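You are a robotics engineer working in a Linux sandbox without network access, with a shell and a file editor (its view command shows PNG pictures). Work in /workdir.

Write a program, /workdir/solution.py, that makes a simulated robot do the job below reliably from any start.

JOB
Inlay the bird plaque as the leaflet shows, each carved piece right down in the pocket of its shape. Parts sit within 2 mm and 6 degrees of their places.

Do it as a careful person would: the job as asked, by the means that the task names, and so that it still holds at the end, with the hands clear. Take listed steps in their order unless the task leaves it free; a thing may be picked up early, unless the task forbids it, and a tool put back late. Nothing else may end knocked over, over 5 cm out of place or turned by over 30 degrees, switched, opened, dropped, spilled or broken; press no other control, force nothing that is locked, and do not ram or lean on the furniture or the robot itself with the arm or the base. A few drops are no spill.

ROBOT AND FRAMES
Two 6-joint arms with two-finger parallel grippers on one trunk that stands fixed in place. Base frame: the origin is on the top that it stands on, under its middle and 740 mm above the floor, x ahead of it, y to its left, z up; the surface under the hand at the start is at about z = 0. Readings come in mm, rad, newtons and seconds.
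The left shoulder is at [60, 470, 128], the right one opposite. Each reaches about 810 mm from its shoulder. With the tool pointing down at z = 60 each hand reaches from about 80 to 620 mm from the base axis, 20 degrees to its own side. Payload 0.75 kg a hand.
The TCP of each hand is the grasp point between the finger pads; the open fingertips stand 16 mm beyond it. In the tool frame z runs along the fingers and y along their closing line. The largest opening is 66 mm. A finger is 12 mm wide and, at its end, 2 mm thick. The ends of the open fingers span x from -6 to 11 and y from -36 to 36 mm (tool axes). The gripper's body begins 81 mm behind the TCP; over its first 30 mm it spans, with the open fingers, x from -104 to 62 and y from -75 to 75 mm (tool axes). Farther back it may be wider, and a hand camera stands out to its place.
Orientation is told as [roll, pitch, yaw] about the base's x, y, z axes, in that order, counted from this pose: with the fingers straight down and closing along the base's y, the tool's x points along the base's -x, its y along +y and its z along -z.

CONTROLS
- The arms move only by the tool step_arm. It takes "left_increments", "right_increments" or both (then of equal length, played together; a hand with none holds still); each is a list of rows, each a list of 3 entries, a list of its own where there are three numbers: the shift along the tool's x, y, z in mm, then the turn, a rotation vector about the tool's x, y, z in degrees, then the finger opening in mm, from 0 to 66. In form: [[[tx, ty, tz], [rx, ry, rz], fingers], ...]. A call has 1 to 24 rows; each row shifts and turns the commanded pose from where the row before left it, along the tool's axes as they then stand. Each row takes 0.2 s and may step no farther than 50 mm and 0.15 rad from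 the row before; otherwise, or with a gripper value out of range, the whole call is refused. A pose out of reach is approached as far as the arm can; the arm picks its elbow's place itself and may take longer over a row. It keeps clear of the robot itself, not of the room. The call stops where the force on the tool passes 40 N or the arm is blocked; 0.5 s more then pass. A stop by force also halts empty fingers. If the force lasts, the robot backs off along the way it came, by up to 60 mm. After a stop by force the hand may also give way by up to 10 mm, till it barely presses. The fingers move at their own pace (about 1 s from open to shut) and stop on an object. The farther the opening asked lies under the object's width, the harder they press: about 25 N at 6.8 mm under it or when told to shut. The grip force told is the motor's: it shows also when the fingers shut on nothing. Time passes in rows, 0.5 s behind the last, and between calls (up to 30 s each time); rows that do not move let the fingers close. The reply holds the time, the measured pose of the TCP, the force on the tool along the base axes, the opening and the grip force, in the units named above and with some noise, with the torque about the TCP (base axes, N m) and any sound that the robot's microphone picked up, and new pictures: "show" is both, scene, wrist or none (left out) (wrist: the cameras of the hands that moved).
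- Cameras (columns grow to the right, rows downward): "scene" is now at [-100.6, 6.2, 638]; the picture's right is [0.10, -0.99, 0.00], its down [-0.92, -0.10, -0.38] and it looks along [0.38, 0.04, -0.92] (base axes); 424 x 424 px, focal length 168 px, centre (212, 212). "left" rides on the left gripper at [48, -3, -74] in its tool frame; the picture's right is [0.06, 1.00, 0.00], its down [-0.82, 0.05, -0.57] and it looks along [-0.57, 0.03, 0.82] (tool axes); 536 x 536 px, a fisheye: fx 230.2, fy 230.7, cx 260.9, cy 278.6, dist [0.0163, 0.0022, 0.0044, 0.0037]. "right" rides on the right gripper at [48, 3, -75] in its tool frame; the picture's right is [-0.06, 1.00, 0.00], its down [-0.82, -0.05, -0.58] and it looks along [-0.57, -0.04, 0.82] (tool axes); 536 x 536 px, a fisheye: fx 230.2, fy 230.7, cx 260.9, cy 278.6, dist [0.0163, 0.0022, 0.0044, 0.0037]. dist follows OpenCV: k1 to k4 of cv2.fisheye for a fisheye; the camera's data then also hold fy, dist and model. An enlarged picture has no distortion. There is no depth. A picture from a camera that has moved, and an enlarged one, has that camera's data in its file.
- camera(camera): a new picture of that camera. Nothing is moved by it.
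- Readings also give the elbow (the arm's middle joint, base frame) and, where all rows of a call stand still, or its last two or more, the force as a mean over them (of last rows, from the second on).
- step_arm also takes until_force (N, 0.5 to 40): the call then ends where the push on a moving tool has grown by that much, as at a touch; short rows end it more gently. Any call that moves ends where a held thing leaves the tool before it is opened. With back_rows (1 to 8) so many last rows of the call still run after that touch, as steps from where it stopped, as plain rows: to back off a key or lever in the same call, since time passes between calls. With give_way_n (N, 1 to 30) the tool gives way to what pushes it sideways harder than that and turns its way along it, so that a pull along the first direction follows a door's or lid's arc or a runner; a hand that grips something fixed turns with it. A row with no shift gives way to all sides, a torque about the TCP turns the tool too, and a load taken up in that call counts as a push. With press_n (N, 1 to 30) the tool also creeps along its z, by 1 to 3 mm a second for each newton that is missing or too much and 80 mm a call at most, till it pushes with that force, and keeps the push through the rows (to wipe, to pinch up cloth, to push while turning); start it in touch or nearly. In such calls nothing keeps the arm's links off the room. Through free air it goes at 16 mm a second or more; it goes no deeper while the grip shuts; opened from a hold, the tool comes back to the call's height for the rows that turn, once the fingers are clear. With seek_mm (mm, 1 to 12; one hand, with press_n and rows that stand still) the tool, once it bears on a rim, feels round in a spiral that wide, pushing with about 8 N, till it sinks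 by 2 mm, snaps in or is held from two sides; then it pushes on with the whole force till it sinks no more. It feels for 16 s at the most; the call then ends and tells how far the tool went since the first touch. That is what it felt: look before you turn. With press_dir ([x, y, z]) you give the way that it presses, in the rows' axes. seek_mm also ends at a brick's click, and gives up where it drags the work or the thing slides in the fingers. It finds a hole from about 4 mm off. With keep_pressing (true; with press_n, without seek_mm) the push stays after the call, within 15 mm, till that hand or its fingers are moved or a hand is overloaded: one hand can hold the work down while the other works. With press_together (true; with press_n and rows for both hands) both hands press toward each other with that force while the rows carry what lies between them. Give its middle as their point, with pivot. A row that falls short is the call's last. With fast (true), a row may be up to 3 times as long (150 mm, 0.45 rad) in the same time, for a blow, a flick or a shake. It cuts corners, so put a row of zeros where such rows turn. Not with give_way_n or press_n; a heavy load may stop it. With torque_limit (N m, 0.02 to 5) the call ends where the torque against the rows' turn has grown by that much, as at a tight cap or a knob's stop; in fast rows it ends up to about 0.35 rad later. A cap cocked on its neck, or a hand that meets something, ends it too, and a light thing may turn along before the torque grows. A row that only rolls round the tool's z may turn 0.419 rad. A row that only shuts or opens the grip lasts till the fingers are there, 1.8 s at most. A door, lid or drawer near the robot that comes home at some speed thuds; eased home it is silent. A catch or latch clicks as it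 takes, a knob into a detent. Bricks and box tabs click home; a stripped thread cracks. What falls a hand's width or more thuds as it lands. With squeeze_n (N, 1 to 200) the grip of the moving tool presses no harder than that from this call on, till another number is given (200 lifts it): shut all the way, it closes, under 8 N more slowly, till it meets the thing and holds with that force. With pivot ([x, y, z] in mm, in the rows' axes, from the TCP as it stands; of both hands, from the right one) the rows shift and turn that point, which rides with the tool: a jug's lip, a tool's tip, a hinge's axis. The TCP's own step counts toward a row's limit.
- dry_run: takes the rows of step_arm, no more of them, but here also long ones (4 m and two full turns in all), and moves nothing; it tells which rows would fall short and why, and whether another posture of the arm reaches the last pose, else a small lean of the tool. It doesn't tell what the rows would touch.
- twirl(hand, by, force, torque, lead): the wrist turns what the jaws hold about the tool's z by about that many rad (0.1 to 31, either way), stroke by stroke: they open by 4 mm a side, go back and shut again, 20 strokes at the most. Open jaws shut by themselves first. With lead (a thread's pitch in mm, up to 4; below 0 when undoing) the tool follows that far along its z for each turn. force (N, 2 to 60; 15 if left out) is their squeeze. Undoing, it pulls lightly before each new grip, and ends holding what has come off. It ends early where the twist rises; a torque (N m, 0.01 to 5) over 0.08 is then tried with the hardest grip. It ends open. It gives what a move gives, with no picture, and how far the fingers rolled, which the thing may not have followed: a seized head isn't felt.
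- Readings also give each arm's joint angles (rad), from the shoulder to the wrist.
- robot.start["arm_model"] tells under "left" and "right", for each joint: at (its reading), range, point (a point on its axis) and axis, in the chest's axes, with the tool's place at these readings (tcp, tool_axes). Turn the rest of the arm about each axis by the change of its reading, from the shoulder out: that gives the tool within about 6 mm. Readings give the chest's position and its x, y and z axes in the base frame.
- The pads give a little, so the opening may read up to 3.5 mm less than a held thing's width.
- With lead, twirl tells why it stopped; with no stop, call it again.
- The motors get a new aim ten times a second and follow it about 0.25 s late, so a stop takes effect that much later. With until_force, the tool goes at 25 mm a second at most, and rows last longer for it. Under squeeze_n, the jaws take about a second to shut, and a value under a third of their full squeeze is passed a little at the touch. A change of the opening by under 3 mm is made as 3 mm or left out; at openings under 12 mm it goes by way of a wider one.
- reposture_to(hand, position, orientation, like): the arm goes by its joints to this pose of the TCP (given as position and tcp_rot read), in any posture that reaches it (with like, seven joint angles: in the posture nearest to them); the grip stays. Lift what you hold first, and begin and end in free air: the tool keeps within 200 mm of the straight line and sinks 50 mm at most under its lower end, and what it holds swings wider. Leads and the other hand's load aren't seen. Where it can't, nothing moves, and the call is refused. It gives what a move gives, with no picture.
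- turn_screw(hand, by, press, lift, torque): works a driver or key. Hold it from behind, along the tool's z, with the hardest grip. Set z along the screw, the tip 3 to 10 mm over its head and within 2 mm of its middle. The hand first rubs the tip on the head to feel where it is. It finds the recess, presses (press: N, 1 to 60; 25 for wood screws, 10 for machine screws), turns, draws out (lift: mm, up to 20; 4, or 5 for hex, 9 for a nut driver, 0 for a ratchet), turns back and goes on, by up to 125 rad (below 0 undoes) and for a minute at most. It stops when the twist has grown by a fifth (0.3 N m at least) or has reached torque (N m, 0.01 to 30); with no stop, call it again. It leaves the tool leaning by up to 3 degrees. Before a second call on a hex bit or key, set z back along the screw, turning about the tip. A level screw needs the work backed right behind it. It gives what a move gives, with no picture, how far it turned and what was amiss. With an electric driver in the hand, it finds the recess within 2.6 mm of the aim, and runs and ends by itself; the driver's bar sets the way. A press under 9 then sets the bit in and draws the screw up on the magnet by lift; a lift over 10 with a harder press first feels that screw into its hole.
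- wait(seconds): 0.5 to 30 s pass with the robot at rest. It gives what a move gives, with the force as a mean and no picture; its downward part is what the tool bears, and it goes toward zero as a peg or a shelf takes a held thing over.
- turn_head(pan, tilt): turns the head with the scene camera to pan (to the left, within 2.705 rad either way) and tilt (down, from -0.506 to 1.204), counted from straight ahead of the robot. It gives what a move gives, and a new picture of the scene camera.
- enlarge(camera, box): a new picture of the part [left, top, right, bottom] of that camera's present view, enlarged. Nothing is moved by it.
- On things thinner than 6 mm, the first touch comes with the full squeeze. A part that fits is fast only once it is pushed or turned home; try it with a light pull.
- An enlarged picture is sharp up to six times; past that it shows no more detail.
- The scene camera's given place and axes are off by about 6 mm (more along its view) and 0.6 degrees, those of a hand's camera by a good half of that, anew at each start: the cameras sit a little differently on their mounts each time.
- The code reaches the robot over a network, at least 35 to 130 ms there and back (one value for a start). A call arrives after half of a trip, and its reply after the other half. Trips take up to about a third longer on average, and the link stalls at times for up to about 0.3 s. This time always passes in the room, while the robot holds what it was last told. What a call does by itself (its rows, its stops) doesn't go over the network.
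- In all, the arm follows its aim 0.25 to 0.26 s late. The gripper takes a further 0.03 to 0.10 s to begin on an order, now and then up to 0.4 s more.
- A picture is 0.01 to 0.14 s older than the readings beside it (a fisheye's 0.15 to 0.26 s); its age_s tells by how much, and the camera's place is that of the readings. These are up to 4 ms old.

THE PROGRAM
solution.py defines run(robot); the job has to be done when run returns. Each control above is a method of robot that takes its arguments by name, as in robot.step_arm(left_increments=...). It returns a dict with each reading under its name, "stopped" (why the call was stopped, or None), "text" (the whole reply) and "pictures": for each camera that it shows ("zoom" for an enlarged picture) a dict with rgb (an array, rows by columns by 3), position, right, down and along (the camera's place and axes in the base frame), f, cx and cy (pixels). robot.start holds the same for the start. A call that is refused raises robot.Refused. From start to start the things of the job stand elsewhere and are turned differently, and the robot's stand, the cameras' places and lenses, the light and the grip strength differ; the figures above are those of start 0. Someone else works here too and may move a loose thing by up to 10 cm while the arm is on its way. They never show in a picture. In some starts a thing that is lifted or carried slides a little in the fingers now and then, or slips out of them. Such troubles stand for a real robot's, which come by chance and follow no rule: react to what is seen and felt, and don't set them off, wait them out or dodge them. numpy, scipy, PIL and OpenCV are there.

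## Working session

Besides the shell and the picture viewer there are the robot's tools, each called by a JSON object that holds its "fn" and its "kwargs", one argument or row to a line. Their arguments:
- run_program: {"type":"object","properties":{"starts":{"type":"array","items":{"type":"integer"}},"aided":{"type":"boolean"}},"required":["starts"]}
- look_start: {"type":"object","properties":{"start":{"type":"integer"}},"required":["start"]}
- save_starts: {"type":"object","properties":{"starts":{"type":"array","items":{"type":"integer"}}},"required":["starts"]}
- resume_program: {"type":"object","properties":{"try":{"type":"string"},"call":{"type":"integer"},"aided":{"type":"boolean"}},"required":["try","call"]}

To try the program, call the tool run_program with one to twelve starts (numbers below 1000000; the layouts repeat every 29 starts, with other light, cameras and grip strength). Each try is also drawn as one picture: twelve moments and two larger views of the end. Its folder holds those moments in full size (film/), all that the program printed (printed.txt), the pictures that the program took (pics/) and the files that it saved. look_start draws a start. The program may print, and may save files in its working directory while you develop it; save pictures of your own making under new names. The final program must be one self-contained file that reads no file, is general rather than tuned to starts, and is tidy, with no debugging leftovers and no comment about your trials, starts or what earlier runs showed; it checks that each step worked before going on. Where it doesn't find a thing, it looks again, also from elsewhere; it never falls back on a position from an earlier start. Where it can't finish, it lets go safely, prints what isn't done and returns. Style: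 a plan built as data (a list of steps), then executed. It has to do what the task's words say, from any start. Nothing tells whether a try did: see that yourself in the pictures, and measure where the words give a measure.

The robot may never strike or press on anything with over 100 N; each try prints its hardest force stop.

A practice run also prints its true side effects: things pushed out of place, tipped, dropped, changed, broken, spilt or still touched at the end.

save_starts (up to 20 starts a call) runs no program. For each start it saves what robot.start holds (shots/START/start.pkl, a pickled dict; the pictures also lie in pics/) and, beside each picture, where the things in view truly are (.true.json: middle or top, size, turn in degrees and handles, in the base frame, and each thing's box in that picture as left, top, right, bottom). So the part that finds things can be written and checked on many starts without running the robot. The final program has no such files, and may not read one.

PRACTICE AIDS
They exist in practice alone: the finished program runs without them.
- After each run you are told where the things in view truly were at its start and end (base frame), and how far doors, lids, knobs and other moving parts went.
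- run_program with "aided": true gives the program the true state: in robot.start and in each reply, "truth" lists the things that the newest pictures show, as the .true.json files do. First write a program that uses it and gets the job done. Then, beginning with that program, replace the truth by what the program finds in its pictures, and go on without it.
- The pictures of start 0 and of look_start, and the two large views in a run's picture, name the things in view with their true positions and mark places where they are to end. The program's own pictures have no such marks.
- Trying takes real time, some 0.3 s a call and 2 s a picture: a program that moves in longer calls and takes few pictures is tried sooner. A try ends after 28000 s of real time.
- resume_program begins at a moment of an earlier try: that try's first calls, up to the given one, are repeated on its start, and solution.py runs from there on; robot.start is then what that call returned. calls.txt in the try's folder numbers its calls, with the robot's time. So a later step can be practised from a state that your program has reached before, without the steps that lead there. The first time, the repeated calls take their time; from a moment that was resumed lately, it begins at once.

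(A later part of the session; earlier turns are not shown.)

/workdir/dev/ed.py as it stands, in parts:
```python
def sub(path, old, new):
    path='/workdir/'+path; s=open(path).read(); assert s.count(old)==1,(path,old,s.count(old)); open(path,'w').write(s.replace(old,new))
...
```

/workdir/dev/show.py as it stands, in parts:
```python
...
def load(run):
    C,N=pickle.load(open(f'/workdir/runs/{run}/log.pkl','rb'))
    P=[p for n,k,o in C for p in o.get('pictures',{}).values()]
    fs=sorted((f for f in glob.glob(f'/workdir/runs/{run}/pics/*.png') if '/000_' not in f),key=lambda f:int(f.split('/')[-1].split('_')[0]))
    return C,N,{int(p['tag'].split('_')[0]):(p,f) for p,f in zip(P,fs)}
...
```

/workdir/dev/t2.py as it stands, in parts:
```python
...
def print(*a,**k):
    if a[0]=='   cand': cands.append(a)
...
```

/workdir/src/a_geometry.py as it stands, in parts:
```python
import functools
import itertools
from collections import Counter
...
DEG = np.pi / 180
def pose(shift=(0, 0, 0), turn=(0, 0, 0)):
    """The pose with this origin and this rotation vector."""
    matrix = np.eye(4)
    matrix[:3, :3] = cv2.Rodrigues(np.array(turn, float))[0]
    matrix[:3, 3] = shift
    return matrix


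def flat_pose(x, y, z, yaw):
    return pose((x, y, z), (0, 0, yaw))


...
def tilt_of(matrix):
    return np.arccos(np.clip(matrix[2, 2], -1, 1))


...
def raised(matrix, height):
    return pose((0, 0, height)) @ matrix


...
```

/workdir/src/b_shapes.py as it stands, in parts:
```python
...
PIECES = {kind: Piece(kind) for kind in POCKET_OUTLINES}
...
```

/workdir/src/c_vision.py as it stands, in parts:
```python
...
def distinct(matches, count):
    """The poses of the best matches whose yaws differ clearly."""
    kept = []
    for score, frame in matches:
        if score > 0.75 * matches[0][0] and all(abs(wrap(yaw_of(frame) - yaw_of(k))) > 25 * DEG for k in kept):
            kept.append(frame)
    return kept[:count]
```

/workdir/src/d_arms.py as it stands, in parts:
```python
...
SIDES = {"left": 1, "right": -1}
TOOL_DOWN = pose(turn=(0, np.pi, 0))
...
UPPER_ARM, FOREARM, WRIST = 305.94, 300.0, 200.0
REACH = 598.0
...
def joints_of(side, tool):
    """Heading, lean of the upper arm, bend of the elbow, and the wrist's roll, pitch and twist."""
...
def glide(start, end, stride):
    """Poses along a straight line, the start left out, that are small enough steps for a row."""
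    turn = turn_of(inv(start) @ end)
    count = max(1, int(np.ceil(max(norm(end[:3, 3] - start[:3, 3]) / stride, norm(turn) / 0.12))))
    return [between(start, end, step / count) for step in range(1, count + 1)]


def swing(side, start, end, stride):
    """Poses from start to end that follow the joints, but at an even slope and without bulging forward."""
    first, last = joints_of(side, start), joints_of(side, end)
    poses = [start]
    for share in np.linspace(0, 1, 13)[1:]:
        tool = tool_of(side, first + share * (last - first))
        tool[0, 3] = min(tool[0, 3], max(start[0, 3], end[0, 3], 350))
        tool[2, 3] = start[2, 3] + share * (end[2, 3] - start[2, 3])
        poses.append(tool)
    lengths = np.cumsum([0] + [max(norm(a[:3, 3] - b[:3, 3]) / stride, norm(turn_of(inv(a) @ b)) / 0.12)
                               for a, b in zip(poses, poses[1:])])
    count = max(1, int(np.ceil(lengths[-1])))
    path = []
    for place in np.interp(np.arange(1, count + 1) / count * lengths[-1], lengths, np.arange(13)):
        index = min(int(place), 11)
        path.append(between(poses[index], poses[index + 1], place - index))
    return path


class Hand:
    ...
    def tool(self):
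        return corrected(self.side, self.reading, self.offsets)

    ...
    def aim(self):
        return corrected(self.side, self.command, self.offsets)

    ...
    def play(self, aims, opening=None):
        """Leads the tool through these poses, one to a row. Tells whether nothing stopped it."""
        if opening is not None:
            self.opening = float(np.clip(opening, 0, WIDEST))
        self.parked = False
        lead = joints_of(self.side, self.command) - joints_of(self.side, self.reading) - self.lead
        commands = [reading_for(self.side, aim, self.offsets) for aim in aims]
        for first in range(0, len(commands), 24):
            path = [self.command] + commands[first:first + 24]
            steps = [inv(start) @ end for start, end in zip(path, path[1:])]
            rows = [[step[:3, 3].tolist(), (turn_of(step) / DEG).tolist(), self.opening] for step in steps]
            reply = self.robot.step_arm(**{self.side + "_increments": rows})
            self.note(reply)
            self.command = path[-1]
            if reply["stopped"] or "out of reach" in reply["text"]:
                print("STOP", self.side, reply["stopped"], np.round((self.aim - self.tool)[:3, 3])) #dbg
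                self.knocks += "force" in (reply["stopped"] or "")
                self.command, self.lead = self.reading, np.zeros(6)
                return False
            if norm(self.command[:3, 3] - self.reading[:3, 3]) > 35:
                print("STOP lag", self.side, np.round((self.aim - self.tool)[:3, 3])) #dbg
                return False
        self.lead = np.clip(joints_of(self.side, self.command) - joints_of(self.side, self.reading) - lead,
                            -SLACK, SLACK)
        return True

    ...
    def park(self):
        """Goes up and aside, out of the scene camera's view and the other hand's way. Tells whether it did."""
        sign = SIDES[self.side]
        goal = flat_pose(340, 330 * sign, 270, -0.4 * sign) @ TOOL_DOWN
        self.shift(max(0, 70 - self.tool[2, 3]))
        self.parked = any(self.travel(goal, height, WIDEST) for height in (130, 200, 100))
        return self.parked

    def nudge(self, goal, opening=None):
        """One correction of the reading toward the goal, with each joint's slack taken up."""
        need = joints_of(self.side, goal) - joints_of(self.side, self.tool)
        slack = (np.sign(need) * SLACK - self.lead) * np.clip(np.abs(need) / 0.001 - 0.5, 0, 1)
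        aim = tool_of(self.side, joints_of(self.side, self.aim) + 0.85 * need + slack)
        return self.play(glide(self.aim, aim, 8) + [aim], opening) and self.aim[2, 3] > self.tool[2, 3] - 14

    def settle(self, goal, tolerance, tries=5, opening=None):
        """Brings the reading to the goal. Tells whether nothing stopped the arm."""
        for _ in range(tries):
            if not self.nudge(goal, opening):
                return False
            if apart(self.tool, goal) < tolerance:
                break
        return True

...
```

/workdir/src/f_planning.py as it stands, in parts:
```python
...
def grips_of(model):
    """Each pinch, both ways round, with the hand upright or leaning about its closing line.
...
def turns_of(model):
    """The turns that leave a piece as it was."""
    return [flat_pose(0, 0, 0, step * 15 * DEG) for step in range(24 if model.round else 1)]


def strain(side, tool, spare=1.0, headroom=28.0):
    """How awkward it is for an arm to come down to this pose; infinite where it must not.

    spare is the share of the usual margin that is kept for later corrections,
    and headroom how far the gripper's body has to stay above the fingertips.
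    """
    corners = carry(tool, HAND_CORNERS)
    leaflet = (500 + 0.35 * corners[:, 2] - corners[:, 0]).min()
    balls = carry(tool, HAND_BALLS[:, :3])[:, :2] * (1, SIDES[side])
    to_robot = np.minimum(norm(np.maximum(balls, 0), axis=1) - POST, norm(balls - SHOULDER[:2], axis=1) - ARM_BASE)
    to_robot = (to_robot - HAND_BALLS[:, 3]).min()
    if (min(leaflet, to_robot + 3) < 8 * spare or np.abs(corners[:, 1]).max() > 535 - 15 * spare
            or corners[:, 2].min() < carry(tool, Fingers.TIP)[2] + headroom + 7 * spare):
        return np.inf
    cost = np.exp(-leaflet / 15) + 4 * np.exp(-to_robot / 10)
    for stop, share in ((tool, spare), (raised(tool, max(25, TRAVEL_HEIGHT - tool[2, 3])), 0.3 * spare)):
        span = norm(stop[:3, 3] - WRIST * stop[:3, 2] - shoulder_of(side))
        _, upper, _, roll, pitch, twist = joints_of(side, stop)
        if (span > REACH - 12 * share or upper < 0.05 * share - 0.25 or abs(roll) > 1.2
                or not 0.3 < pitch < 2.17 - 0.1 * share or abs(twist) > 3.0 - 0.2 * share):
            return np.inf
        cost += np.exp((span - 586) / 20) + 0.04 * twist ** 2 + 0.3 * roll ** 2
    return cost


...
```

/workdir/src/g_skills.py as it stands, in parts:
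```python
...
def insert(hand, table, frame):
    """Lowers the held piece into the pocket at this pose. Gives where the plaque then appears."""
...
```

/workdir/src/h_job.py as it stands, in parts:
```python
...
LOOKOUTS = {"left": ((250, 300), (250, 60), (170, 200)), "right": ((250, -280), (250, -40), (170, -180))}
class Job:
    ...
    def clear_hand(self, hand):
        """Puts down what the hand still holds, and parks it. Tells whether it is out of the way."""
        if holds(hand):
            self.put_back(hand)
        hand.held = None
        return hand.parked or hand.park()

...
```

```bash
cd /workdir && cat src/h_job.py; cat dev/dbg.py dev/x_slip.py dev/build.sh dev/final.sh dev/lg.sh dev/ed.py dev/lib.py dev/show.py dev/sum.py dev/rec.py dev/r1.py; ls runs* tries* 2>/dev/null | tail -30; ls
```

```text
# ----------------------------------------------------------------------------- the job

# Where each hand looks from, in turn, for what the scene camera has missed.
LOOKOUTS = {"left": ((250, 300), (250, 60), (170, 200)), "right": ((250, -280), (250, -40), (170, -180))}


class Job:
    """The two hands, what is known of the table, and the steps of the plan.

    Each step makes one try and tells whether it is done; it raises Trouble where
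    things are not as they were seen.
    """

    def __init__(self, robot):
        self.hands = {side: Hand(robot, side) for side in SIDES}
        self.table = Table(robot)
        self.plaque = self.table.plaque
        self.relays = Counter()
        self.surveyed = False

    def prepare(self, side):
        """Learns how far off this hand's readings are."""
        hand = self.hands[side]
        self.find_plaque()
        self.clear_hands(but=hand)
        hand.park()
        calibrate(hand, self.table)
        return True

    def find_plaque(self):
        if self.table.frame is None:
            self.look_from_elsewhere(None)
        require(self.table.frame is not None, "the plaque is not to be seen")

    def look_over(self, recheck=False):
        self.clear_hands()
        self.table.survey(recheck)
        self.surveyed = True
        return self.table.frame is not None

    def inlay(self, pocket):
        """Brings a piece into this pocket, or as near to that as one grip can."""
        if pocket in self.plaque.inlaid:
            return True
        kind = kind_of(pocket)
        require(pocket != "wing" or "body" in self.plaque.inlaid, "the body is not inlaid")
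        self.find_plaque()
        if not self.candidates(kind) and pocket not in self.plaque.filled:
            self.look_from_elsewhere(kind)
        goal = self.table.frame @ self.plaque.place_of(pocket)
        piece = self.inspect(pocket, goal) if pocket in self.plaque.filled else self.select(pocket, goal)
        if pocket not in self.plaque.inlaid:
            self.plaque.empty(pocket)
            self.deliver(self.fetch(piece, pocket, goal), pocket, goal)
        return pocket in self.plaque.inlaid

    def clear_hand(self, hand):
        """Puts down what the hand still holds, and parks it. Tells whether it is out of the way."""
        if holds(hand):
            self.put_back(hand)
        hand.held = None
        return hand.parked or hand.park()

    def clear_hands(self, but=None):
        for hand in self.hands.values():
            require(hand is but or self.clear_hand(hand), f"the {hand.side} hand cannot get out of the way")

    def put_back(self, hand):
        """Stands the held piece where it came from, or on the table if that was on the plaque."""
        held = hand.held
        try:
            aside = self.table.on_plaque(held.origin) and choose_relay(self.table, hand.side, held, held.origin)
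            set_down(hand, self.table, aside[0] if aside else held.origin)
        except Trouble:
            let_go(hand)

    def candidates(self, kind):
        return [piece for piece in self.table.loose if piece.kind == kind]

    def look_from_elsewhere(self, kind):
        """Searches with the hands' cameras for the plaque, or for a piece of this kind."""
        table = self.table
        for side, places in LOOKOUTS.items():
            hand = self.hands[side]
            self.clear_hands(but=hand)
            for x, y in places:
                require(hand.travel(flat_pose(x, y, 190, 0) @ TOOL_DOWN, 190, WIDEST), "the hand was stopped")
                view, tile = hand.look(), (x + 20, y)
                if table.frame is None:
                    table.find_plaque(view, tile, LEANING, hand.covers)
                if table.frame is not None:
                    table.find_pieces([(view, tile)], LEANING, hand.covers)
                    if kind is None or self.candidates(kind):
                        return

    def detour(self, pocket):
        """What it costs to stand a piece down on its way; this rises each time that it is done."""
        return 8 * 3 ** self.relays[pocket]

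    def select(self, pocket, goal):
        """The loose piece to take next: one in the pocket's way, or else the handiest of its kind."""
        kind = kind_of(pocket)
        for piece in self.table.loose:
            gap = -depth_inside(footprint(goal, PIECES[kind]), footprint(piece.frame, piece.model)).max()
            if gap < 4 and piece.merit > SURE and self.table.on_plaque(piece.frame):
                return piece
        pieces = self.candidates(kind)
        require(pieces, f"no {kind} is to be seen")
        surest = max(piece.merit for piece in pieces)
        return min((piece for piece in pieces if piece.merit > min(0.3, 0.6 * surest)),
                   key=lambda piece: choose_grip(self.table, piece, goal, self.detour(pocket))[0]
                   - 5 * self.table.on_plaque(piece.frame))

    def choose(self, piece, pocket, goal):
        """A hand for this piece, with the other out of its way, the grip and the pose to take it at."""
        cost, side, grip, frame = choose_grip(self.table, piece, goal, self.detour(pocket))
        if cost > 150 + self.detour(pocket):
            self.table.mistaken.append(piece)
            raise Trouble(f"the {piece.kind} is out of reach")
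        print(" grip", side, round(cost, 1), round((np.pi - tilt_of(grip.tool)) / DEG), "width", round(grip.width), "at", frame[:3, 3].round(), piece.kind, RESTS[piece.kind].index(piece.model)) #dbg
        self.clear_hands(but=self.hands[side])
        return self.hands[side], grip, frame

    def inspect(self, pocket, goal):
        """Takes a fresh look at a doubtful pocket. Gives the piece that should be there."""
        piece = Loose(PIECES[kind_of(pocket)], goal)
        hand, grip, frame = self.choose(piece, pocket, goal)
        require(hand.travel(raised(frame @ grip.tool, HOVER), TRAVEL_HEIGHT, WIDEST), "the hand was stopped")
        seen = sight_plaque(hand, self.plaque, self.table.frame)
        require(hand.settle(seen @ inv(self.table.frame) @ frame @ raised(grip.tool, 28), 3.0, 3), "the hand was stopped")
        check_seated(hand, self.plaque, pocket, seen)
        return piece

    def fetch(self, piece, pocket, goal):
        """Takes the piece. Gives the hand that has it."""
        for _ in range(4):
            hand, grip, frame = self.choose(piece, pocket, goal)
            pick(hand, self.table, piece, grip, frame)
            if hand.held:
                return hand
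        raise Trouble(f"it is not clear how the {piece.kind} lies")

    def deliver(self, hand, pocket, goal):
        """Puts the held piece into the pocket; or tips it over, or stands it where it can be gripped better."""
        held = hand.held
        cost, frame = best_stop(self.table, hand.side, held.model, goal, held.grip, RELEASE_GAP, spare=0.4)
        if not held.model.upright:
            frame = choose_tumble(self.table, hand.side, held)
            require(frame is not None, f"there is no place to tip the {held.kind} over")
            print(" tumble", frame[:3, 3].round()) #dbg
            tumble(hand, self.table, frame)
        elif held.kind == kind_of(pocket) and cost < self.detour(pocket) + 4:
            seen = insert(hand, self.table, frame)
            let_go(hand)
            self.plaque.filled[pocket] = self.plaque.place_of(pocket)
            self.plaque.doubtful.add(pocket)
            check_seated(hand, self.plaque, pocket, seen)
        else:
            self.relays[pocket] += 1
            aside = choose_relay(self.table, hand.side, held, goal)
            require(aside, f"there is no place to stand the {held.kind}")
            print(" relay", aside[0][:3, 3].round()) #dbg
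            set_down(hand, self.table, aside[0])


# Each step: what to do, to which pocket, and how often to try. The pockets are taken in the leaflet's
# order; then the plaque is looked over, and whatever is not in order is done again.
PLAN = ([(Job.prepare, (side,), 2) for side in SIDES]
        + [(Job.inlay, (pocket,), 14) for pocket in POCKETS]
        + [(Job.look_over, (True,), 2)]
        + [(Job.inlay, (pocket,), 4) for pocket in POCKETS])


def run(robot):
    job = Job(robot)
    for action, arguments, tries in PLAN:
        print("=====", *arguments) #dbg
        for _ in range(tries):
            if sum(hand.knocks for hand in job.hands.values()) > 5:
                break
            try:
                if not job.surveyed:
                    job.look_over()
                if action(job, *arguments):
                    break
            except (Trouble, robot.Refused) as trouble:
                print(f"Looking again: {trouble}.")
                job.surveyed = False
    for hand in job.hands.values():
        job.clear_hand(hand)
    missing = [pocket for pocket in POCKETS if pocket not in job.plaque.inlaid]
    print("Not done: " + ", ".join(missing) if missing else "Done: every piece is inlaid.")
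import os, pickle, time
NOTES = []
if "peek" not in globals():
    def peek(hand): pass
def show(T):
    return "[%.2f %.2f %.2f | %.1f %.1f %.1f]" % (*T[:3, 3], *turn_of(T) / DEG)
def note(what, view, model, fit, hidden=None, hand=None):
    P = model.edges(inv(fit.pose)[:3, 3]).moved(fit.pose).points
    if hidden: P = P[~hidden(P)]
    NOTES.append(dict(what=what, tag=view.tag, px=view.project(P).astype(np.float32), support=fit.support, count=fit.count, pose=fit.pose, cam=view.pose,
                      filled=dict(getattr(model, "filled", {})),
                      hand=hand and dict(side=hand.side, camera=hand.camera, width=hand.width, held=hand.held and (hand.held.kind, hand.held.frame))))
    print("  fit", what, view.tag, "%.2f" % fit.support, fit.count)
class Recorder:
    def __init__(self, robot):
        self._r = robot; self.start = robot.start; self.Refused = robot.Refused; self.calls = []
        for k, p in self.start["pictures"].items(): p["tag"] = "000_" + k
    def __getattr__(self, name):
        def call(**kw):
            o = getattr(self._r, name)(**kw)
            for k, p in o.get("pictures", {}).items(): p["tag"] = "%03d_%s" % (len(self.calls) + 1, k)
            self.calls.append((name, kw, {k: ({n: {a: b for a, b in p.items() if a != "rgb"} for n, p in v.items()} if k == "pictures" else v) for k, v in o.items()}))
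            return o
        return call
_view_init = View.__init__
def _init(self, picture):
    _view_init(self, picture); self.tag = picture.get("tag")
View.__init__ = _init
_run = run
def run(robot):
    import builtins, traceback
    log = open("log.txt", "w"); real = builtins.print; rec = Recorder(robot)
    def say(*a, **k):
        real("#%d" % len(rec.calls), *a, file=log, flush=True)
        if str(a[0]).startswith(("Not done", "Done")) or str(a[0]).startswith(("STOP", "Looking")) and "SEED" not in globals(): real("#%d" % len(rec.calls), *a)
    globals()["print"] = say
    try:
        _run(rec)
    except Exception:
        traceback.print_exc(file=log); raise
    finally:
        pickle.dump((rec.calls, NOTES), open("log.pkl", "wb")); log.close()
# practice harness: lets go of each piece once while carrying it, to exercise the recovery
_deliver = Job.deliver; DROPPED = set(); RNG = []
NAMES = {"body": "bird body", "wing": "bird wing", "tail": "bird tail"}
def truth_of(job, kind):
    things = []
    for tile in SURVEY_TILES:
        things += job.table.robot.enlarge(camera="scene", box=job.table.lens.box(carry(inv(job.table.lens.pose), (*tile, 20)), 245)).get("truth", [])
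    return sorted({(tuple(x["centre"]), x["tilt"]) for x in things if x["name"] == NAMES.get(kind, kind)})
def deliver(job, hand, pocket, goal):
    robot, t, side = hand.robot, job.table, hand.side
    if not RNG: RNG.append(np.random.default_rng(int(abs(robot.start["left_position"][0]) * 1000) + SEED))
    rng = RNG[0]
    if pocket not in DROPPED:
        DROPPED.add(pocket)
        if rng.random() < (1 if "berry" in pocket else SHARE):
            cost, frame = best_stop(t, side, hand.held.model, goal, hand.held.grip, RELEASE_GAP, spare=0.4)
            end = frame @ inv(hand.held.frame)
            if cost == np.inf: end = pose((goal[:3, 3] - hand.tool[:3, 3]) * (0.8, 0.8, 0)) @ hand.tool
            up, over = (raised(tool, max(0, TRAVEL_HEIGHT - tool[2, 3])) for tool in (hand.aim, end))
            path = glide(hand.aim, up, 20) + swing(side, up, over, 35)
            k = int(rng.integers(0, max(1, min(20, len(path) - 3))))
            commands = [hand.command] + [reading_for(side, a, hand.offsets) for a in path[:k + 4]][:24]
            steps = [inv(a) @ b for a, b in zip(commands, commands[1:])]
            rows = [[s[:3, 3].tolist(), (turn_of(s) / DEG).tolist(), 0.0 if i < k else hand.width + 5] for i, s in enumerate(steps)]
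            o = robot.step_arm(**{side + "_increments": rows}); hand.note(o); hand.command = commands[-1] if not o["stopped"] else hand.reading
            hand.held = None
            print("DROP", pocket)
            raise Trouble("DROPPED " + pocket)
    _deliver(job, hand, pocket, goal)
Job.deliver = deliver
_search = search_piece
def search_piece(hand, expected, guess):
    found = _search(hand, expected, guess)
    things = hand.robot.calls[-1][2].get("truth", [])
    mine = sorted(((norm(np.array(x["centre"][:2]) - guess[:2, 3]), x["tilt"], x["centre"]) for x in things if x["name"] == NAMES.get(expected.kind, expected.kind)))
    print("  TRUTH", mine[:1]); NOTES[-1]["truth"] = mine[:1]
    return found
SEED, SHARE = 1, 0.6
#!/bin/bash
cd /workdir; cat src/[a-y]_*.py "$@" dev/dbg.py > solution.py; python3 -m py_compile solution.py
#!/bin/bash
cd /workdir; cat src/[a-y]_*.py | grep -v '#dbg$' > solution.py; python3 -m py_compile solution.py; wc -l solution.py; grep -n 'dbg\|note(\|peek(\|show(' solution.py | grep -v 'self.note(\|def note('
lg () 
{ 
    awk -v a=$2 -v b=$3 '{n=substr($1,2)+0} n>=a&&n<=b' runs/$1/log.txt | grep -v "cand\|fit survey\|fit plaque" | cut -c1-${4:-130}
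}
def sub(path, old, new):
    path='/workdir/'+path; s=open(path).read(); assert s.count(old)==1,(path,old,s.count(old)); open(path,'w').write(s.replace(old,new))
def between(path,a,b,new):
    p='/workdir/'+path; s=open(p).read(); i=s.index(a); j=s.index(b,i) if b else len(s); open(p,'w').write(s[:i]+new+s[j:])
import glob,pickle,sys,time
for f in sorted(glob.glob('/workdir/src/[a-y]_*.py')): exec(compile(open(f).read(),f,'exec'))
sys.path.insert(0,'/workdir/dev')
from mont import mont
np.set_printoptions(precision=2,suppress=True,linewidth=220)
def draw(view,model,T,im=None,col=(255,255,0),hidden=None,gain=1.3,up=1):
    if im is None: im=cv2.resize(np.clip(view.rgb[...,::-1]*gain,0,255).astype(np.uint8),None,fx=up,fy=up,interpolation=cv2.INTER_CUBIC)
    P=model.edges(inv(T)[:3,3]).moved(T).points
    if hidden: P=P[~hidden(P)]
    for u,v in (view.project(P)+.5)*up-.5:
        if abs(u)<5000 and abs(v)<5000: cv2.circle(im,(int(u*16),int(v*16)),10,col,-1,cv2.LINE_AA,4)
    return im
def note(*a,**k): pass
def peek(hand): pass
"""show.py cols size RUN n n ... RUN n ... : pictures with the recorded fits drawn (np = plain)"""
import sys,pickle,glob,cv2,numpy as np,functools
sys.path.insert(0,'/workdir/dev')
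from mont import mont
@functools.cache
def load(run):
    C,N=pickle.load(open(f'/workdir/runs/{run}/log.pkl','rb'))
    P=[p for n,k,o in C for p in o.get('pictures',{}).values()]
    fs=sorted((f for f in glob.glob(f'/workdir/runs/{run}/pics/*.png') if '/000_' not in f),key=lambda f:int(f.split('/')[-1].split('_')[0]))
    return C,N,{int(p['tag'].split('_')[0]):(p,f) for p,f in zip(P,fs)}
def pic(run,n):
    p,f=load(run)[2][n]; return dict(p,rgb=cv2.imread(f)[...,::-1].copy())
def picture(run,n,up=2,plain=False):
    im=pic(run,n)['rgb'][...,::-1]; g=min(2.2,150/max(30,np.percentile(im,70)))
    im=cv2.resize(np.clip(im*g,0,255).astype(np.uint8),None,fx=up,fy=up,interpolation=cv2.INTER_CUBIC); lab=f'{run[4:]} {n}'
    for k,N in enumerate([N for N in load(run)[1] if N['tag'] and int(N['tag'].split('_')[0])==n]):
        lab+=' %s %.2f'%(N['what'],N['support'])
        if not plain:
          for u,v in (N['px']+.5)*up-.5:
            if abs(u)<5000 and abs(v)<5000: cv2.circle(im,(int(u*16),int(v*16)),18,[(255,255,0),(255,0,255),(0,255,0)][k%3],-1,cv2.LINE_AA,4)
    return im,lab
if __name__=='__main__':
    cols,size=int(sys.argv[1]),int(sys.argv[2]); ims=[];labs=[]
    for a in sys.argv[3:]:
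        if 'start' in a: run=a; continue
        im,l=picture(run,int(a.rstrip('p')),plain=a.endswith('p')); ims.append(im); labs.append(l)
    mont(ims,cols,size,labels=labs)
"""per insertion: tries (steps), result"""
import sys,re
for run in sys.argv[1:]:
    print('##',run); line=''
    for l in open(f'/workdir/runs/{run}/log.txt'):
        n,_,t=l.strip().partition(' '); t=t.strip()
        if t.startswith('====='): 
            if line: print(line)
            line=n+' '+t[6:]+':'
        elif t.startswith('grip'): w=t.split(); line+=f' <{w[1][0]}{w[3]} w{w[5]}>'
        elif t.startswith('lower'):
            w=t.split()
            if w[1]=='0': line+=' T'
            line=re.sub(r' T[^ ]*$',' T%s@%.1f'%(w[1],float(w[4])),line)
        elif t.startswith('RESULT'): line+=' R'+t[t.index('['):t.index(' t ')]
        elif t.startswith('Looking'): line+=' !'+n+' '+t[19:29]
        elif t.startswith('relay'): line+=' relay'
    print(line)
"""recovery summary per pocket"""
import sys,re
for run in sys.argv[1:]:
    print('##',run); line=''; eventful=False
    def flush():
        if line and eventful: print(line)
    for l in open(f'/workdir/runs/{run}/log.txt'):
        n,_,t=l.strip().partition(' '); t=t.strip()
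        if t.startswith('====='): flush(); line=n+' '+t[6:]+':'; eventful=False
        elif t.startswith('rests'):
            w=t.split(); s=[float(x) for x in re.findall(r'[\d.]+',t[t.index('['):])]; line+=f' {w[1]}>{w[3]}({max(s)*100:.0f})'
        elif t.startswith('TRUTH'):
            m=re.search(r'\), (\d+), \[',t) or re.search(r', (\d+), \[',t); line+='t'+(m.group(1) if m else '?')
        elif t.startswith('tumble ['): line+=' TUMBLE'; eventful=True
        elif t.startswith('RESULT'): line+=' R'
        elif t.startswith('Looking'): line+=' !'+n[1:]+':'+re.sub(r'the |DROPPED.*|is |was |long |short ','',t[15:])[:24]; eventful=True
        elif t.startswith('relay'): line+=' relay'
    flush()
exec(open('/workdir/dev/lib.py').read())
for kind in ("berry",):
  print(kind)
  for x in range(260,-20,-30):
    row=''
    for y in range(520,-1,-20):
        best=[]
        for yaw in ([0] if kind=="berry" else (0,60,120)):
            f=flat_pose(x,y,0,yaw*DEG)
            best.append(min(g.cost+strain("left",f@t@g.tool) for g in grips_of(PIECES[kind]) for t in turns_of(PIECES[kind])))
        ok=np.isfinite(best).sum()
        row+=('#' if ok==len(best) else '.' if ok==0 else str(ok))
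    print('%4d'%x,row)
016_start43
016_start44
016_start46
016_start47
016_start49
016_start50
016_start53
016_start54
017_start12
017_start3
017_start7
018_start12
018_start3
018_start7
019_start17
019_start20
019_start26
019_start27
019_start28
019_start65
020_start0
020_start1
020_start2
020_start3
021_start0
021_start1
022_start11
022_start2
022_start4
022_start6
__pycache__
dev
pics
runs
shots
solution.py
src
src_v1
src_v2
start0
```

```bash
cd /workdir && cat > /tmp/p.py <<'EOF'
import sys; sys.path.insert(0,'/workdir/dev')
from ed import *
sub('src/d_arms.py', """        return self.play(glide(self.aim, aim, 8) + [aim], opening) and self.aim[2, 3] > self.tool[2, 3] - 14
""", """        return self.play(glide(self.aim, aim, 8) + [aim], opening)
""")
sub('src/d_arms.py', '''        """Brings the reading to the goal. Tells whether nothing stopped the arm."""
        for _ in range(tries):
            if not self.nudge(goal, opening):
                return False
''', '''        """Brings the reading to the goal. Tells whether nothing stopped the arm or held it up."""
        sag = (self.aim - self.tool)[2, 3]
        for _ in range(tries):
            if not self.nudge(goal, opening) or (self.aim - self.tool)[2, 3] < sag - 16:
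                return False
''')
EOF
python3 /tmp/p.py
cat > /tmp/q.py <<'EOF'
import pickle,glob,re,numpy as np
exec(open('/workdir/dev/lib.py').read())
# distribution of (command - reading) z in nominal runs
for run in ['019_start17','019_start20','019_start26','019_start27','019_start28','019_start65']:
    C,N=pickle.load(open(f'/workdir/runs/{run}/log.pkl','rb'))
    st=pickle.load(open(glob.glob('/workdir/shots/*/start.pkl')[0],'rb'))
    cmd={}; out=[]
    for i,(n,kw,o) in enumerate(C):
        if n!='step_arm': continue
        side='left' if 'left_increments' in kw else 'right'
        R=pose(o[side+'_position']); R[:3,:3]=Rotation.from_euler('xyz',o[side+'_tcp_rot']).as_matrix()@TOOL_DOWN[:3,:3]
        if side not in cmd: cmd[side]=R; continue
        for s,t,w in kw[side+'_increments']: cmd[side]=cmd[side]@pose(s,np.array(t)*DEG)
        out.append((i,side,len(kw[side+'_increments']),(cmd[side]-R)[2,3],R[2,3]))
    for side in SIDES:
        d=np.array([x[3] for x in out if x[1]==side]); 
        # within windows of 5 calls: largest fall
        fall=[d[i]-d[i+1:i+6].min() for i in range(len(d)-2)]
        print(run,side,'range',d.min().round(1),d.max().round(1),'fall pct',np.percentile(fall,[50,90,99,100]).round(1))
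EOF
python3 /tmp/q.py
```

```text
019_start17 left range -14.7 18.0 fall pct [ 4.3 15.2 20.8 21.4]
019_start17 right range -13.3 16.4 fall pct [ 3.7 15.1 20.4 20.9]
019_start20 left range -16.7 16.8 fall pct [ 3.6 15.8 19.6 20.6]
019_start20 right range -17.4 18.8 fall pct [ 4.3 15.2 21.8 24.2]
019_start26 left range -13.0 15.7 fall pct [ 4.6 14.1 18.8 20.1]
019_start26 right range -14.6 21.6 fall pct [ 3.7 14.8 18.5 24.4]
019_start27 left range -14.0 22.8 fall pct [ 3.8 14.8 21.5 28.1]
019_start27 right range -13.9 16.9 fall pct [ 3.8 16.7 19.9 21. ]
019_start28 left range -13.6 16.0 fall pct [ 4.7 15.3 18.6 19.7]
019_start28 right range -9.5 19.7 fall pct [ 3.3 15.5 24.6 25.3]
019_start65 left range -15.8 15.1 fall pct [ 4.4 13.5 19.6 20.9]
019_start65 right range -13.9 24.3 fall pct [ 3.5 15.7 22.8 28.1]
```

```bash
cd /workdir && cat > /tmp/p.py <<'EOF'
import sys; sys.path.insert(0,'/workdir/dev')
from ed import *
sub('src/d_arms.py', '''        sag = (self.aim - self.tool)[2, 3]
        for _ in range(tries):
            if not self.nudge(goal, opening) or (self.aim - self.tool)[2, 3] < sag - 16:
''', '''        for _ in range(tries):
            if not self.nudge(goal, opening) or self.aim[2, 3] < self.tool[2, 3] - 23:
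''')
EOF
python3 /tmp/p.py
cat > /tmp/q.py <<'EOF'
import pickle,glob,re,numpy as np
for run in sorted(glob.glob('/workdir/runs/0[12]*_start*')):
    try: C,N=pickle.load(open(run+'/log.pkl','rb'))
    except Exception as e: continue
    if not isinstance(C,list): continue
    L=[o['left_elbow'] for n,k,o in C if 'left_elbow' in o]; R=[o['right_elbow'] for n,k,o in C if 'right_elbow' in o]
    if not L: continue
    L=np.array(L);R=np.array(R)
    bl=[(i,o['stopped'][:60],o['left_elbow'],o['right_elbow']) for i,(n,k,o) in enumerate(C) if o.get('stopped') and 'block' in o['stopped']]
    if L[:,1].max()>490 or R[:,1].min()<-490 or bl: print(run[14:],L[:,1].max(),R[:,1].min(),bl[:2])
EOF
python3 /tmp/q.py; cat shots/11/pics/*scene*.true.json | head -c 600
```

```text
014_start9 491.0 -464.1 []
015_start38 496.0 -467.9 []
016_start46 500.2 -490.0 []
018_start3 510.9 -464.9 []
022_start11 520.2 -500.0 [(876, 'stopped in row 10 (left hand): the arm was blocked (upper ar', [27.8, 520.0, 427.9], [77.0, -461.1, 432.9]), (882, 'stopped in row 10 (left hand): the arm was blocked (upper ar', [28.1, 520.2, 428.0], [77.0, -461.1, 432.9])]
022_start2 513.0 -490.1 [(1260, 'stopped in row 5 (left hand): the arm was blocked (upper arm', [29.9, 513.0, 428.9], [71.9, -463.8, 434.2]), (1261, 'stopped in row 4 (left hand): the arm was blocked (upper arm', [29.9, 513.0, 428.9], [71.9, -463.8, 434.2])]
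022_start4 501.2 -488.9 []
022_start6 507.8 -466.1 []
{"time_s": 0.0, "things": [{"name": "walnut plaque", "centre": [281.0, 27.0, 12.0], "size": [210.0, 210.0, 24.0], "yaw": -95.0, "tilt": 0, "foot_top_z": [0.0, 24.0], "box": [179, 159, 231, 205]}, {"name": "bird body", "centre": [401.0, 350.0, 16.0], "size": [58.0, 86.0, 20.0], "yaw": -102.0, "tilt": 0, "foot_top_z": [6.0, 26.0], "box": [133, 151, 144, 169]}, {"name": "bird wing", "centre": [411.0, 245.0, 15.0], "size": [31.0, 51.0, 18.0], "yaw": -65.0, "tilt": 0, "foot_top_z": [6.0, 25.0], "box": [156, 153, 166, 163]}, {"name": "bird tail", "centre": [325.0, 234.0, 16.0], "size": [29.0, 30.0, 
```

```bash
cd /workdir && cat > /tmp/p.py <<'EOF'
import sys; sys.path.insert(0,'/workdir/dev')
from ed import *
sub('src/f_planning.py', '''        _, upper, _, roll, pitch, twist = joints_of(side, stop)
        if (span > REACH - 12 * share or upper < 0.05 * share - 0.25 or abs(roll) > 1.2
                or not 0.3 < pitch < 2.17 - 0.1 * share or abs(twist) > 3.0 - 0.2 * share):
            return np.inf
        cost += np.exp((span - 586) / 20) + 0.04 * twist ** 2 + 0.3 * roll ** 2
''', '''        heading, upper, _, roll, pitch, twist = joints_of(side, stop)
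        elbow_out = SIDES[side] * UPPER_ARM * np.sin(upper) * np.sin(heading)
        if (span > REACH - 12 * share or upper < 0.05 * share - 0.25 or elbow_out > 30 - 10 * share
                or abs(roll) > 1.2 or not 0.3 < pitch < 2.17 - 0.1 * share or abs(twist) > 3.0 - 0.2 * share):
            return np.inf
        cost += np.exp((span - 586) / 20) + np.exp((elbow_out - 15) / 10) + 0.04 * twist ** 2 + 0.3 * roll ** 2
''')
sub('src/f_planning.py', "headroom=28.0", "headroom=22.0")
sub('src/d_arms.py', '''        tool[2, 3] = start[2, 3] + share * (end[2, 3] - start[2, 3])
''', '''        tool[2, 3] = np.clip(tool[2, 3], min(start[2, 3], end[2, 3]), start[2, 3] + share * (end[2, 3] - start[2, 3]))
''')
sub('src/d_arms.py', '''"""Poses from start to end that follow the joints, but at an even slope and without bulging forward."""''', '''"""Poses from start to end that follow the joints, but neither sag nor bulge upward or forward."""''')
sub('src/d_arms.py', "for height in (130, 200, 100))", "for height in (100, 130, 200))")
EOF
python3 /tmp/p.py
cat > /tmp/q.py <<'EOF'
exec(open('/workdir/dev/lib.py').read())
def elbow(side,t):
    h,u=joints_of(side,t)[:2]; return 470+UPPER_ARM*np.sin(u)*np.sin(h)
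park=flat_pose(340,330,270,-0.4)@TOOL_DOWN
print('park',elbow('left',park),[ (xy,elbow('left',flat_pose(*xy,190,0)@TOOL_DOWN).round()) for xy in LOOKOUTS['left']])
m=PIECES['berry']
for x in range(280,-20,-30):
    row=''
    for y in range(480,139,-20):
        f=flat_pose(x,y,6,0)
        opts=[(g.cost+strain("left",f@t@g.tool),f@t@g.tool) for g in grips_of(m) for t in turns_of(m)]
        c,T=min(opts,key=lambda o:o[0])
        if c==np.inf: row+='    .  '; continue
        over=raised(T,100-T[2,3]); worst=0
        for other in [park]+[flat_pose(a,b,100,yw)@TOOL_DOWN for a,b in ((200,-50),(400,100),(150,150)) for yw in (-1.5,0,1)]:
            worst=max(worst,max(elbow('left',p) for p in swing('left',over,other,35)))
        row+=' %2d/%3d'%(round((np.pi-tilt_of(T))/DEG),worst)
    print('%4d'%x,row)
EOF
python3 /tmp/q.py
```

```text
park 463.17058751343563 [((250, 300), np.float64(498.0)), ((250, 60), np.float64(332.0)), ((170, 200), np.float64(475.0))]
 280  20/474 10/477  0/478 10/469 10/468 10/465 10/463 10/463  0/468  0/463  0/463  0/463  0/463  0/463  0/463  0/463  0/463  0/463
 250  20/484 20/477 10/476 10/477 10/477 10/474 10/471 10/467 10/463 10/463  0/466  0/463  0/463  0/463  0/463  0/463  0/463  0/463
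 220     .   30/470 10/485 20/474 20/473 20/470 20/465 20/463 10/472 10/464 10/463  0/469  0/463  0/463  0/463  0/463  0/463  0/463
 190     .      .   20/482 20/486 30/467 20/483 20/477 20/470 20/463 10/476 10/466 10/463  0/469  0/463  0/463  0/463  0/463  0/463
 160     .      .      .      .   30/480 30/474 30/465 30/463 20/473 20/463 10/477 10/464 10/463  0/465  0/463  0/463  0/463  0/463
 130     .      .      .      .      .      .   30/479 30/465 30/463 20/470 20/463 10/473 10/463 10/463  0/463  0/463  0/463  0/463
 100     .      .      .      .      .      .      .   30/475 30/463 20/478 20/463 20/463 10/463 10/463  0/463  0/463  0/463  0/463
  70     .      .      .      .      .      .      .   30/481 30/463 20/483 20/465 20/463 10/465 10/463  0/464  0/463  0/463  0/463
  40     .      .      .      .      .      .      .   30/480 30/463 20/482 20/464 20/463 10/464 10/463  0/463  0/463  0/463  0/463
  10     .      .      .      .      .      .      .   30/473 30/463 20/477 20/463 10/478 10/463 10/463  0/463  0/463  0/463  0/463
```

```bash
cd /workdir && cat > /tmp/p.py <<'EOF'
import sys; sys.path.insert(0,'/workdir/dev')
from ed import *
sub('src/h_job.py', '''{"left": ((250, 300), (250, 60), (170, 200)), "right": ((250, -280), (250, -40), (170, -180))}''', '''{"left": ((280, 300), (250, 60), (180, 200)), "right": ((280, -280), (250, -40), (180, -180))}''')
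sub('src/d_arms.py', '''self.knocks += "force" in (reply["stopped"] or "")''', '''self.knocks += any(word in (reply["stopped"] or "") for word in ("force", "blocked"))''')
sub('src/c_vision.py', "if score > 0.75 * matches[0][0] and", "if score >= 0.75 * matches[0][0] and")
sub('src/h_job.py', '''    for hand in job.hands.values():
        job.clear_hand(hand)
''', '''    for hand in job.hands.values():
        with contextlib.suppress(robot.Refused):
            job.clear_hand(hand)
''')
sub('src/a_geometry.py', "import functools\n", "import contextlib\nimport functools\n")
EOF
python3 /tmp/p.py; dev/build.sh; grep -h "stopped" runs/022_start11/calls.txt | head -3; python3 - <<'EOF'
import pickle,collections,glob,re
c=collections.Counter()
for run in glob.glob('/workdir/runs/0[12]*_start*'):
    try: C,N=pickle.load(open(run+'/log.pkl','rb'))
    except Exception: continue
    if isinstance(C,list):
        for n,k,o in C:
            if o.get('stopped'): c[re.sub(r'\d+','N',o['stopped'])[:170]]+=1
for k,v in c.items(): print(v,k)
EOF
```

```text
1 stopped in row N (left hand): the force on the tool passed its limit at N N (the readings are from after the stop); the commanded pose is now the measured one
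3 stopped in row N (left hand): the held thing left the tool; the commanded pose is now the measured one
4 stopped in row N (left hand): the arm was blocked (upper arm on something outside); the commanded pose is now the measured one
26 stopped in row N (right hand): the force on the tool passed its limit at N N (the readings are from after the stop) (hand on the other arm); the commanded pose is now the
2 stopped in row N (left hand): it sank and bears again, or is held from two sides; the commanded pose is now the measured one
1 stopped in row N (right hand): the held thing left the tool; the commanded pose is now the measured one
```

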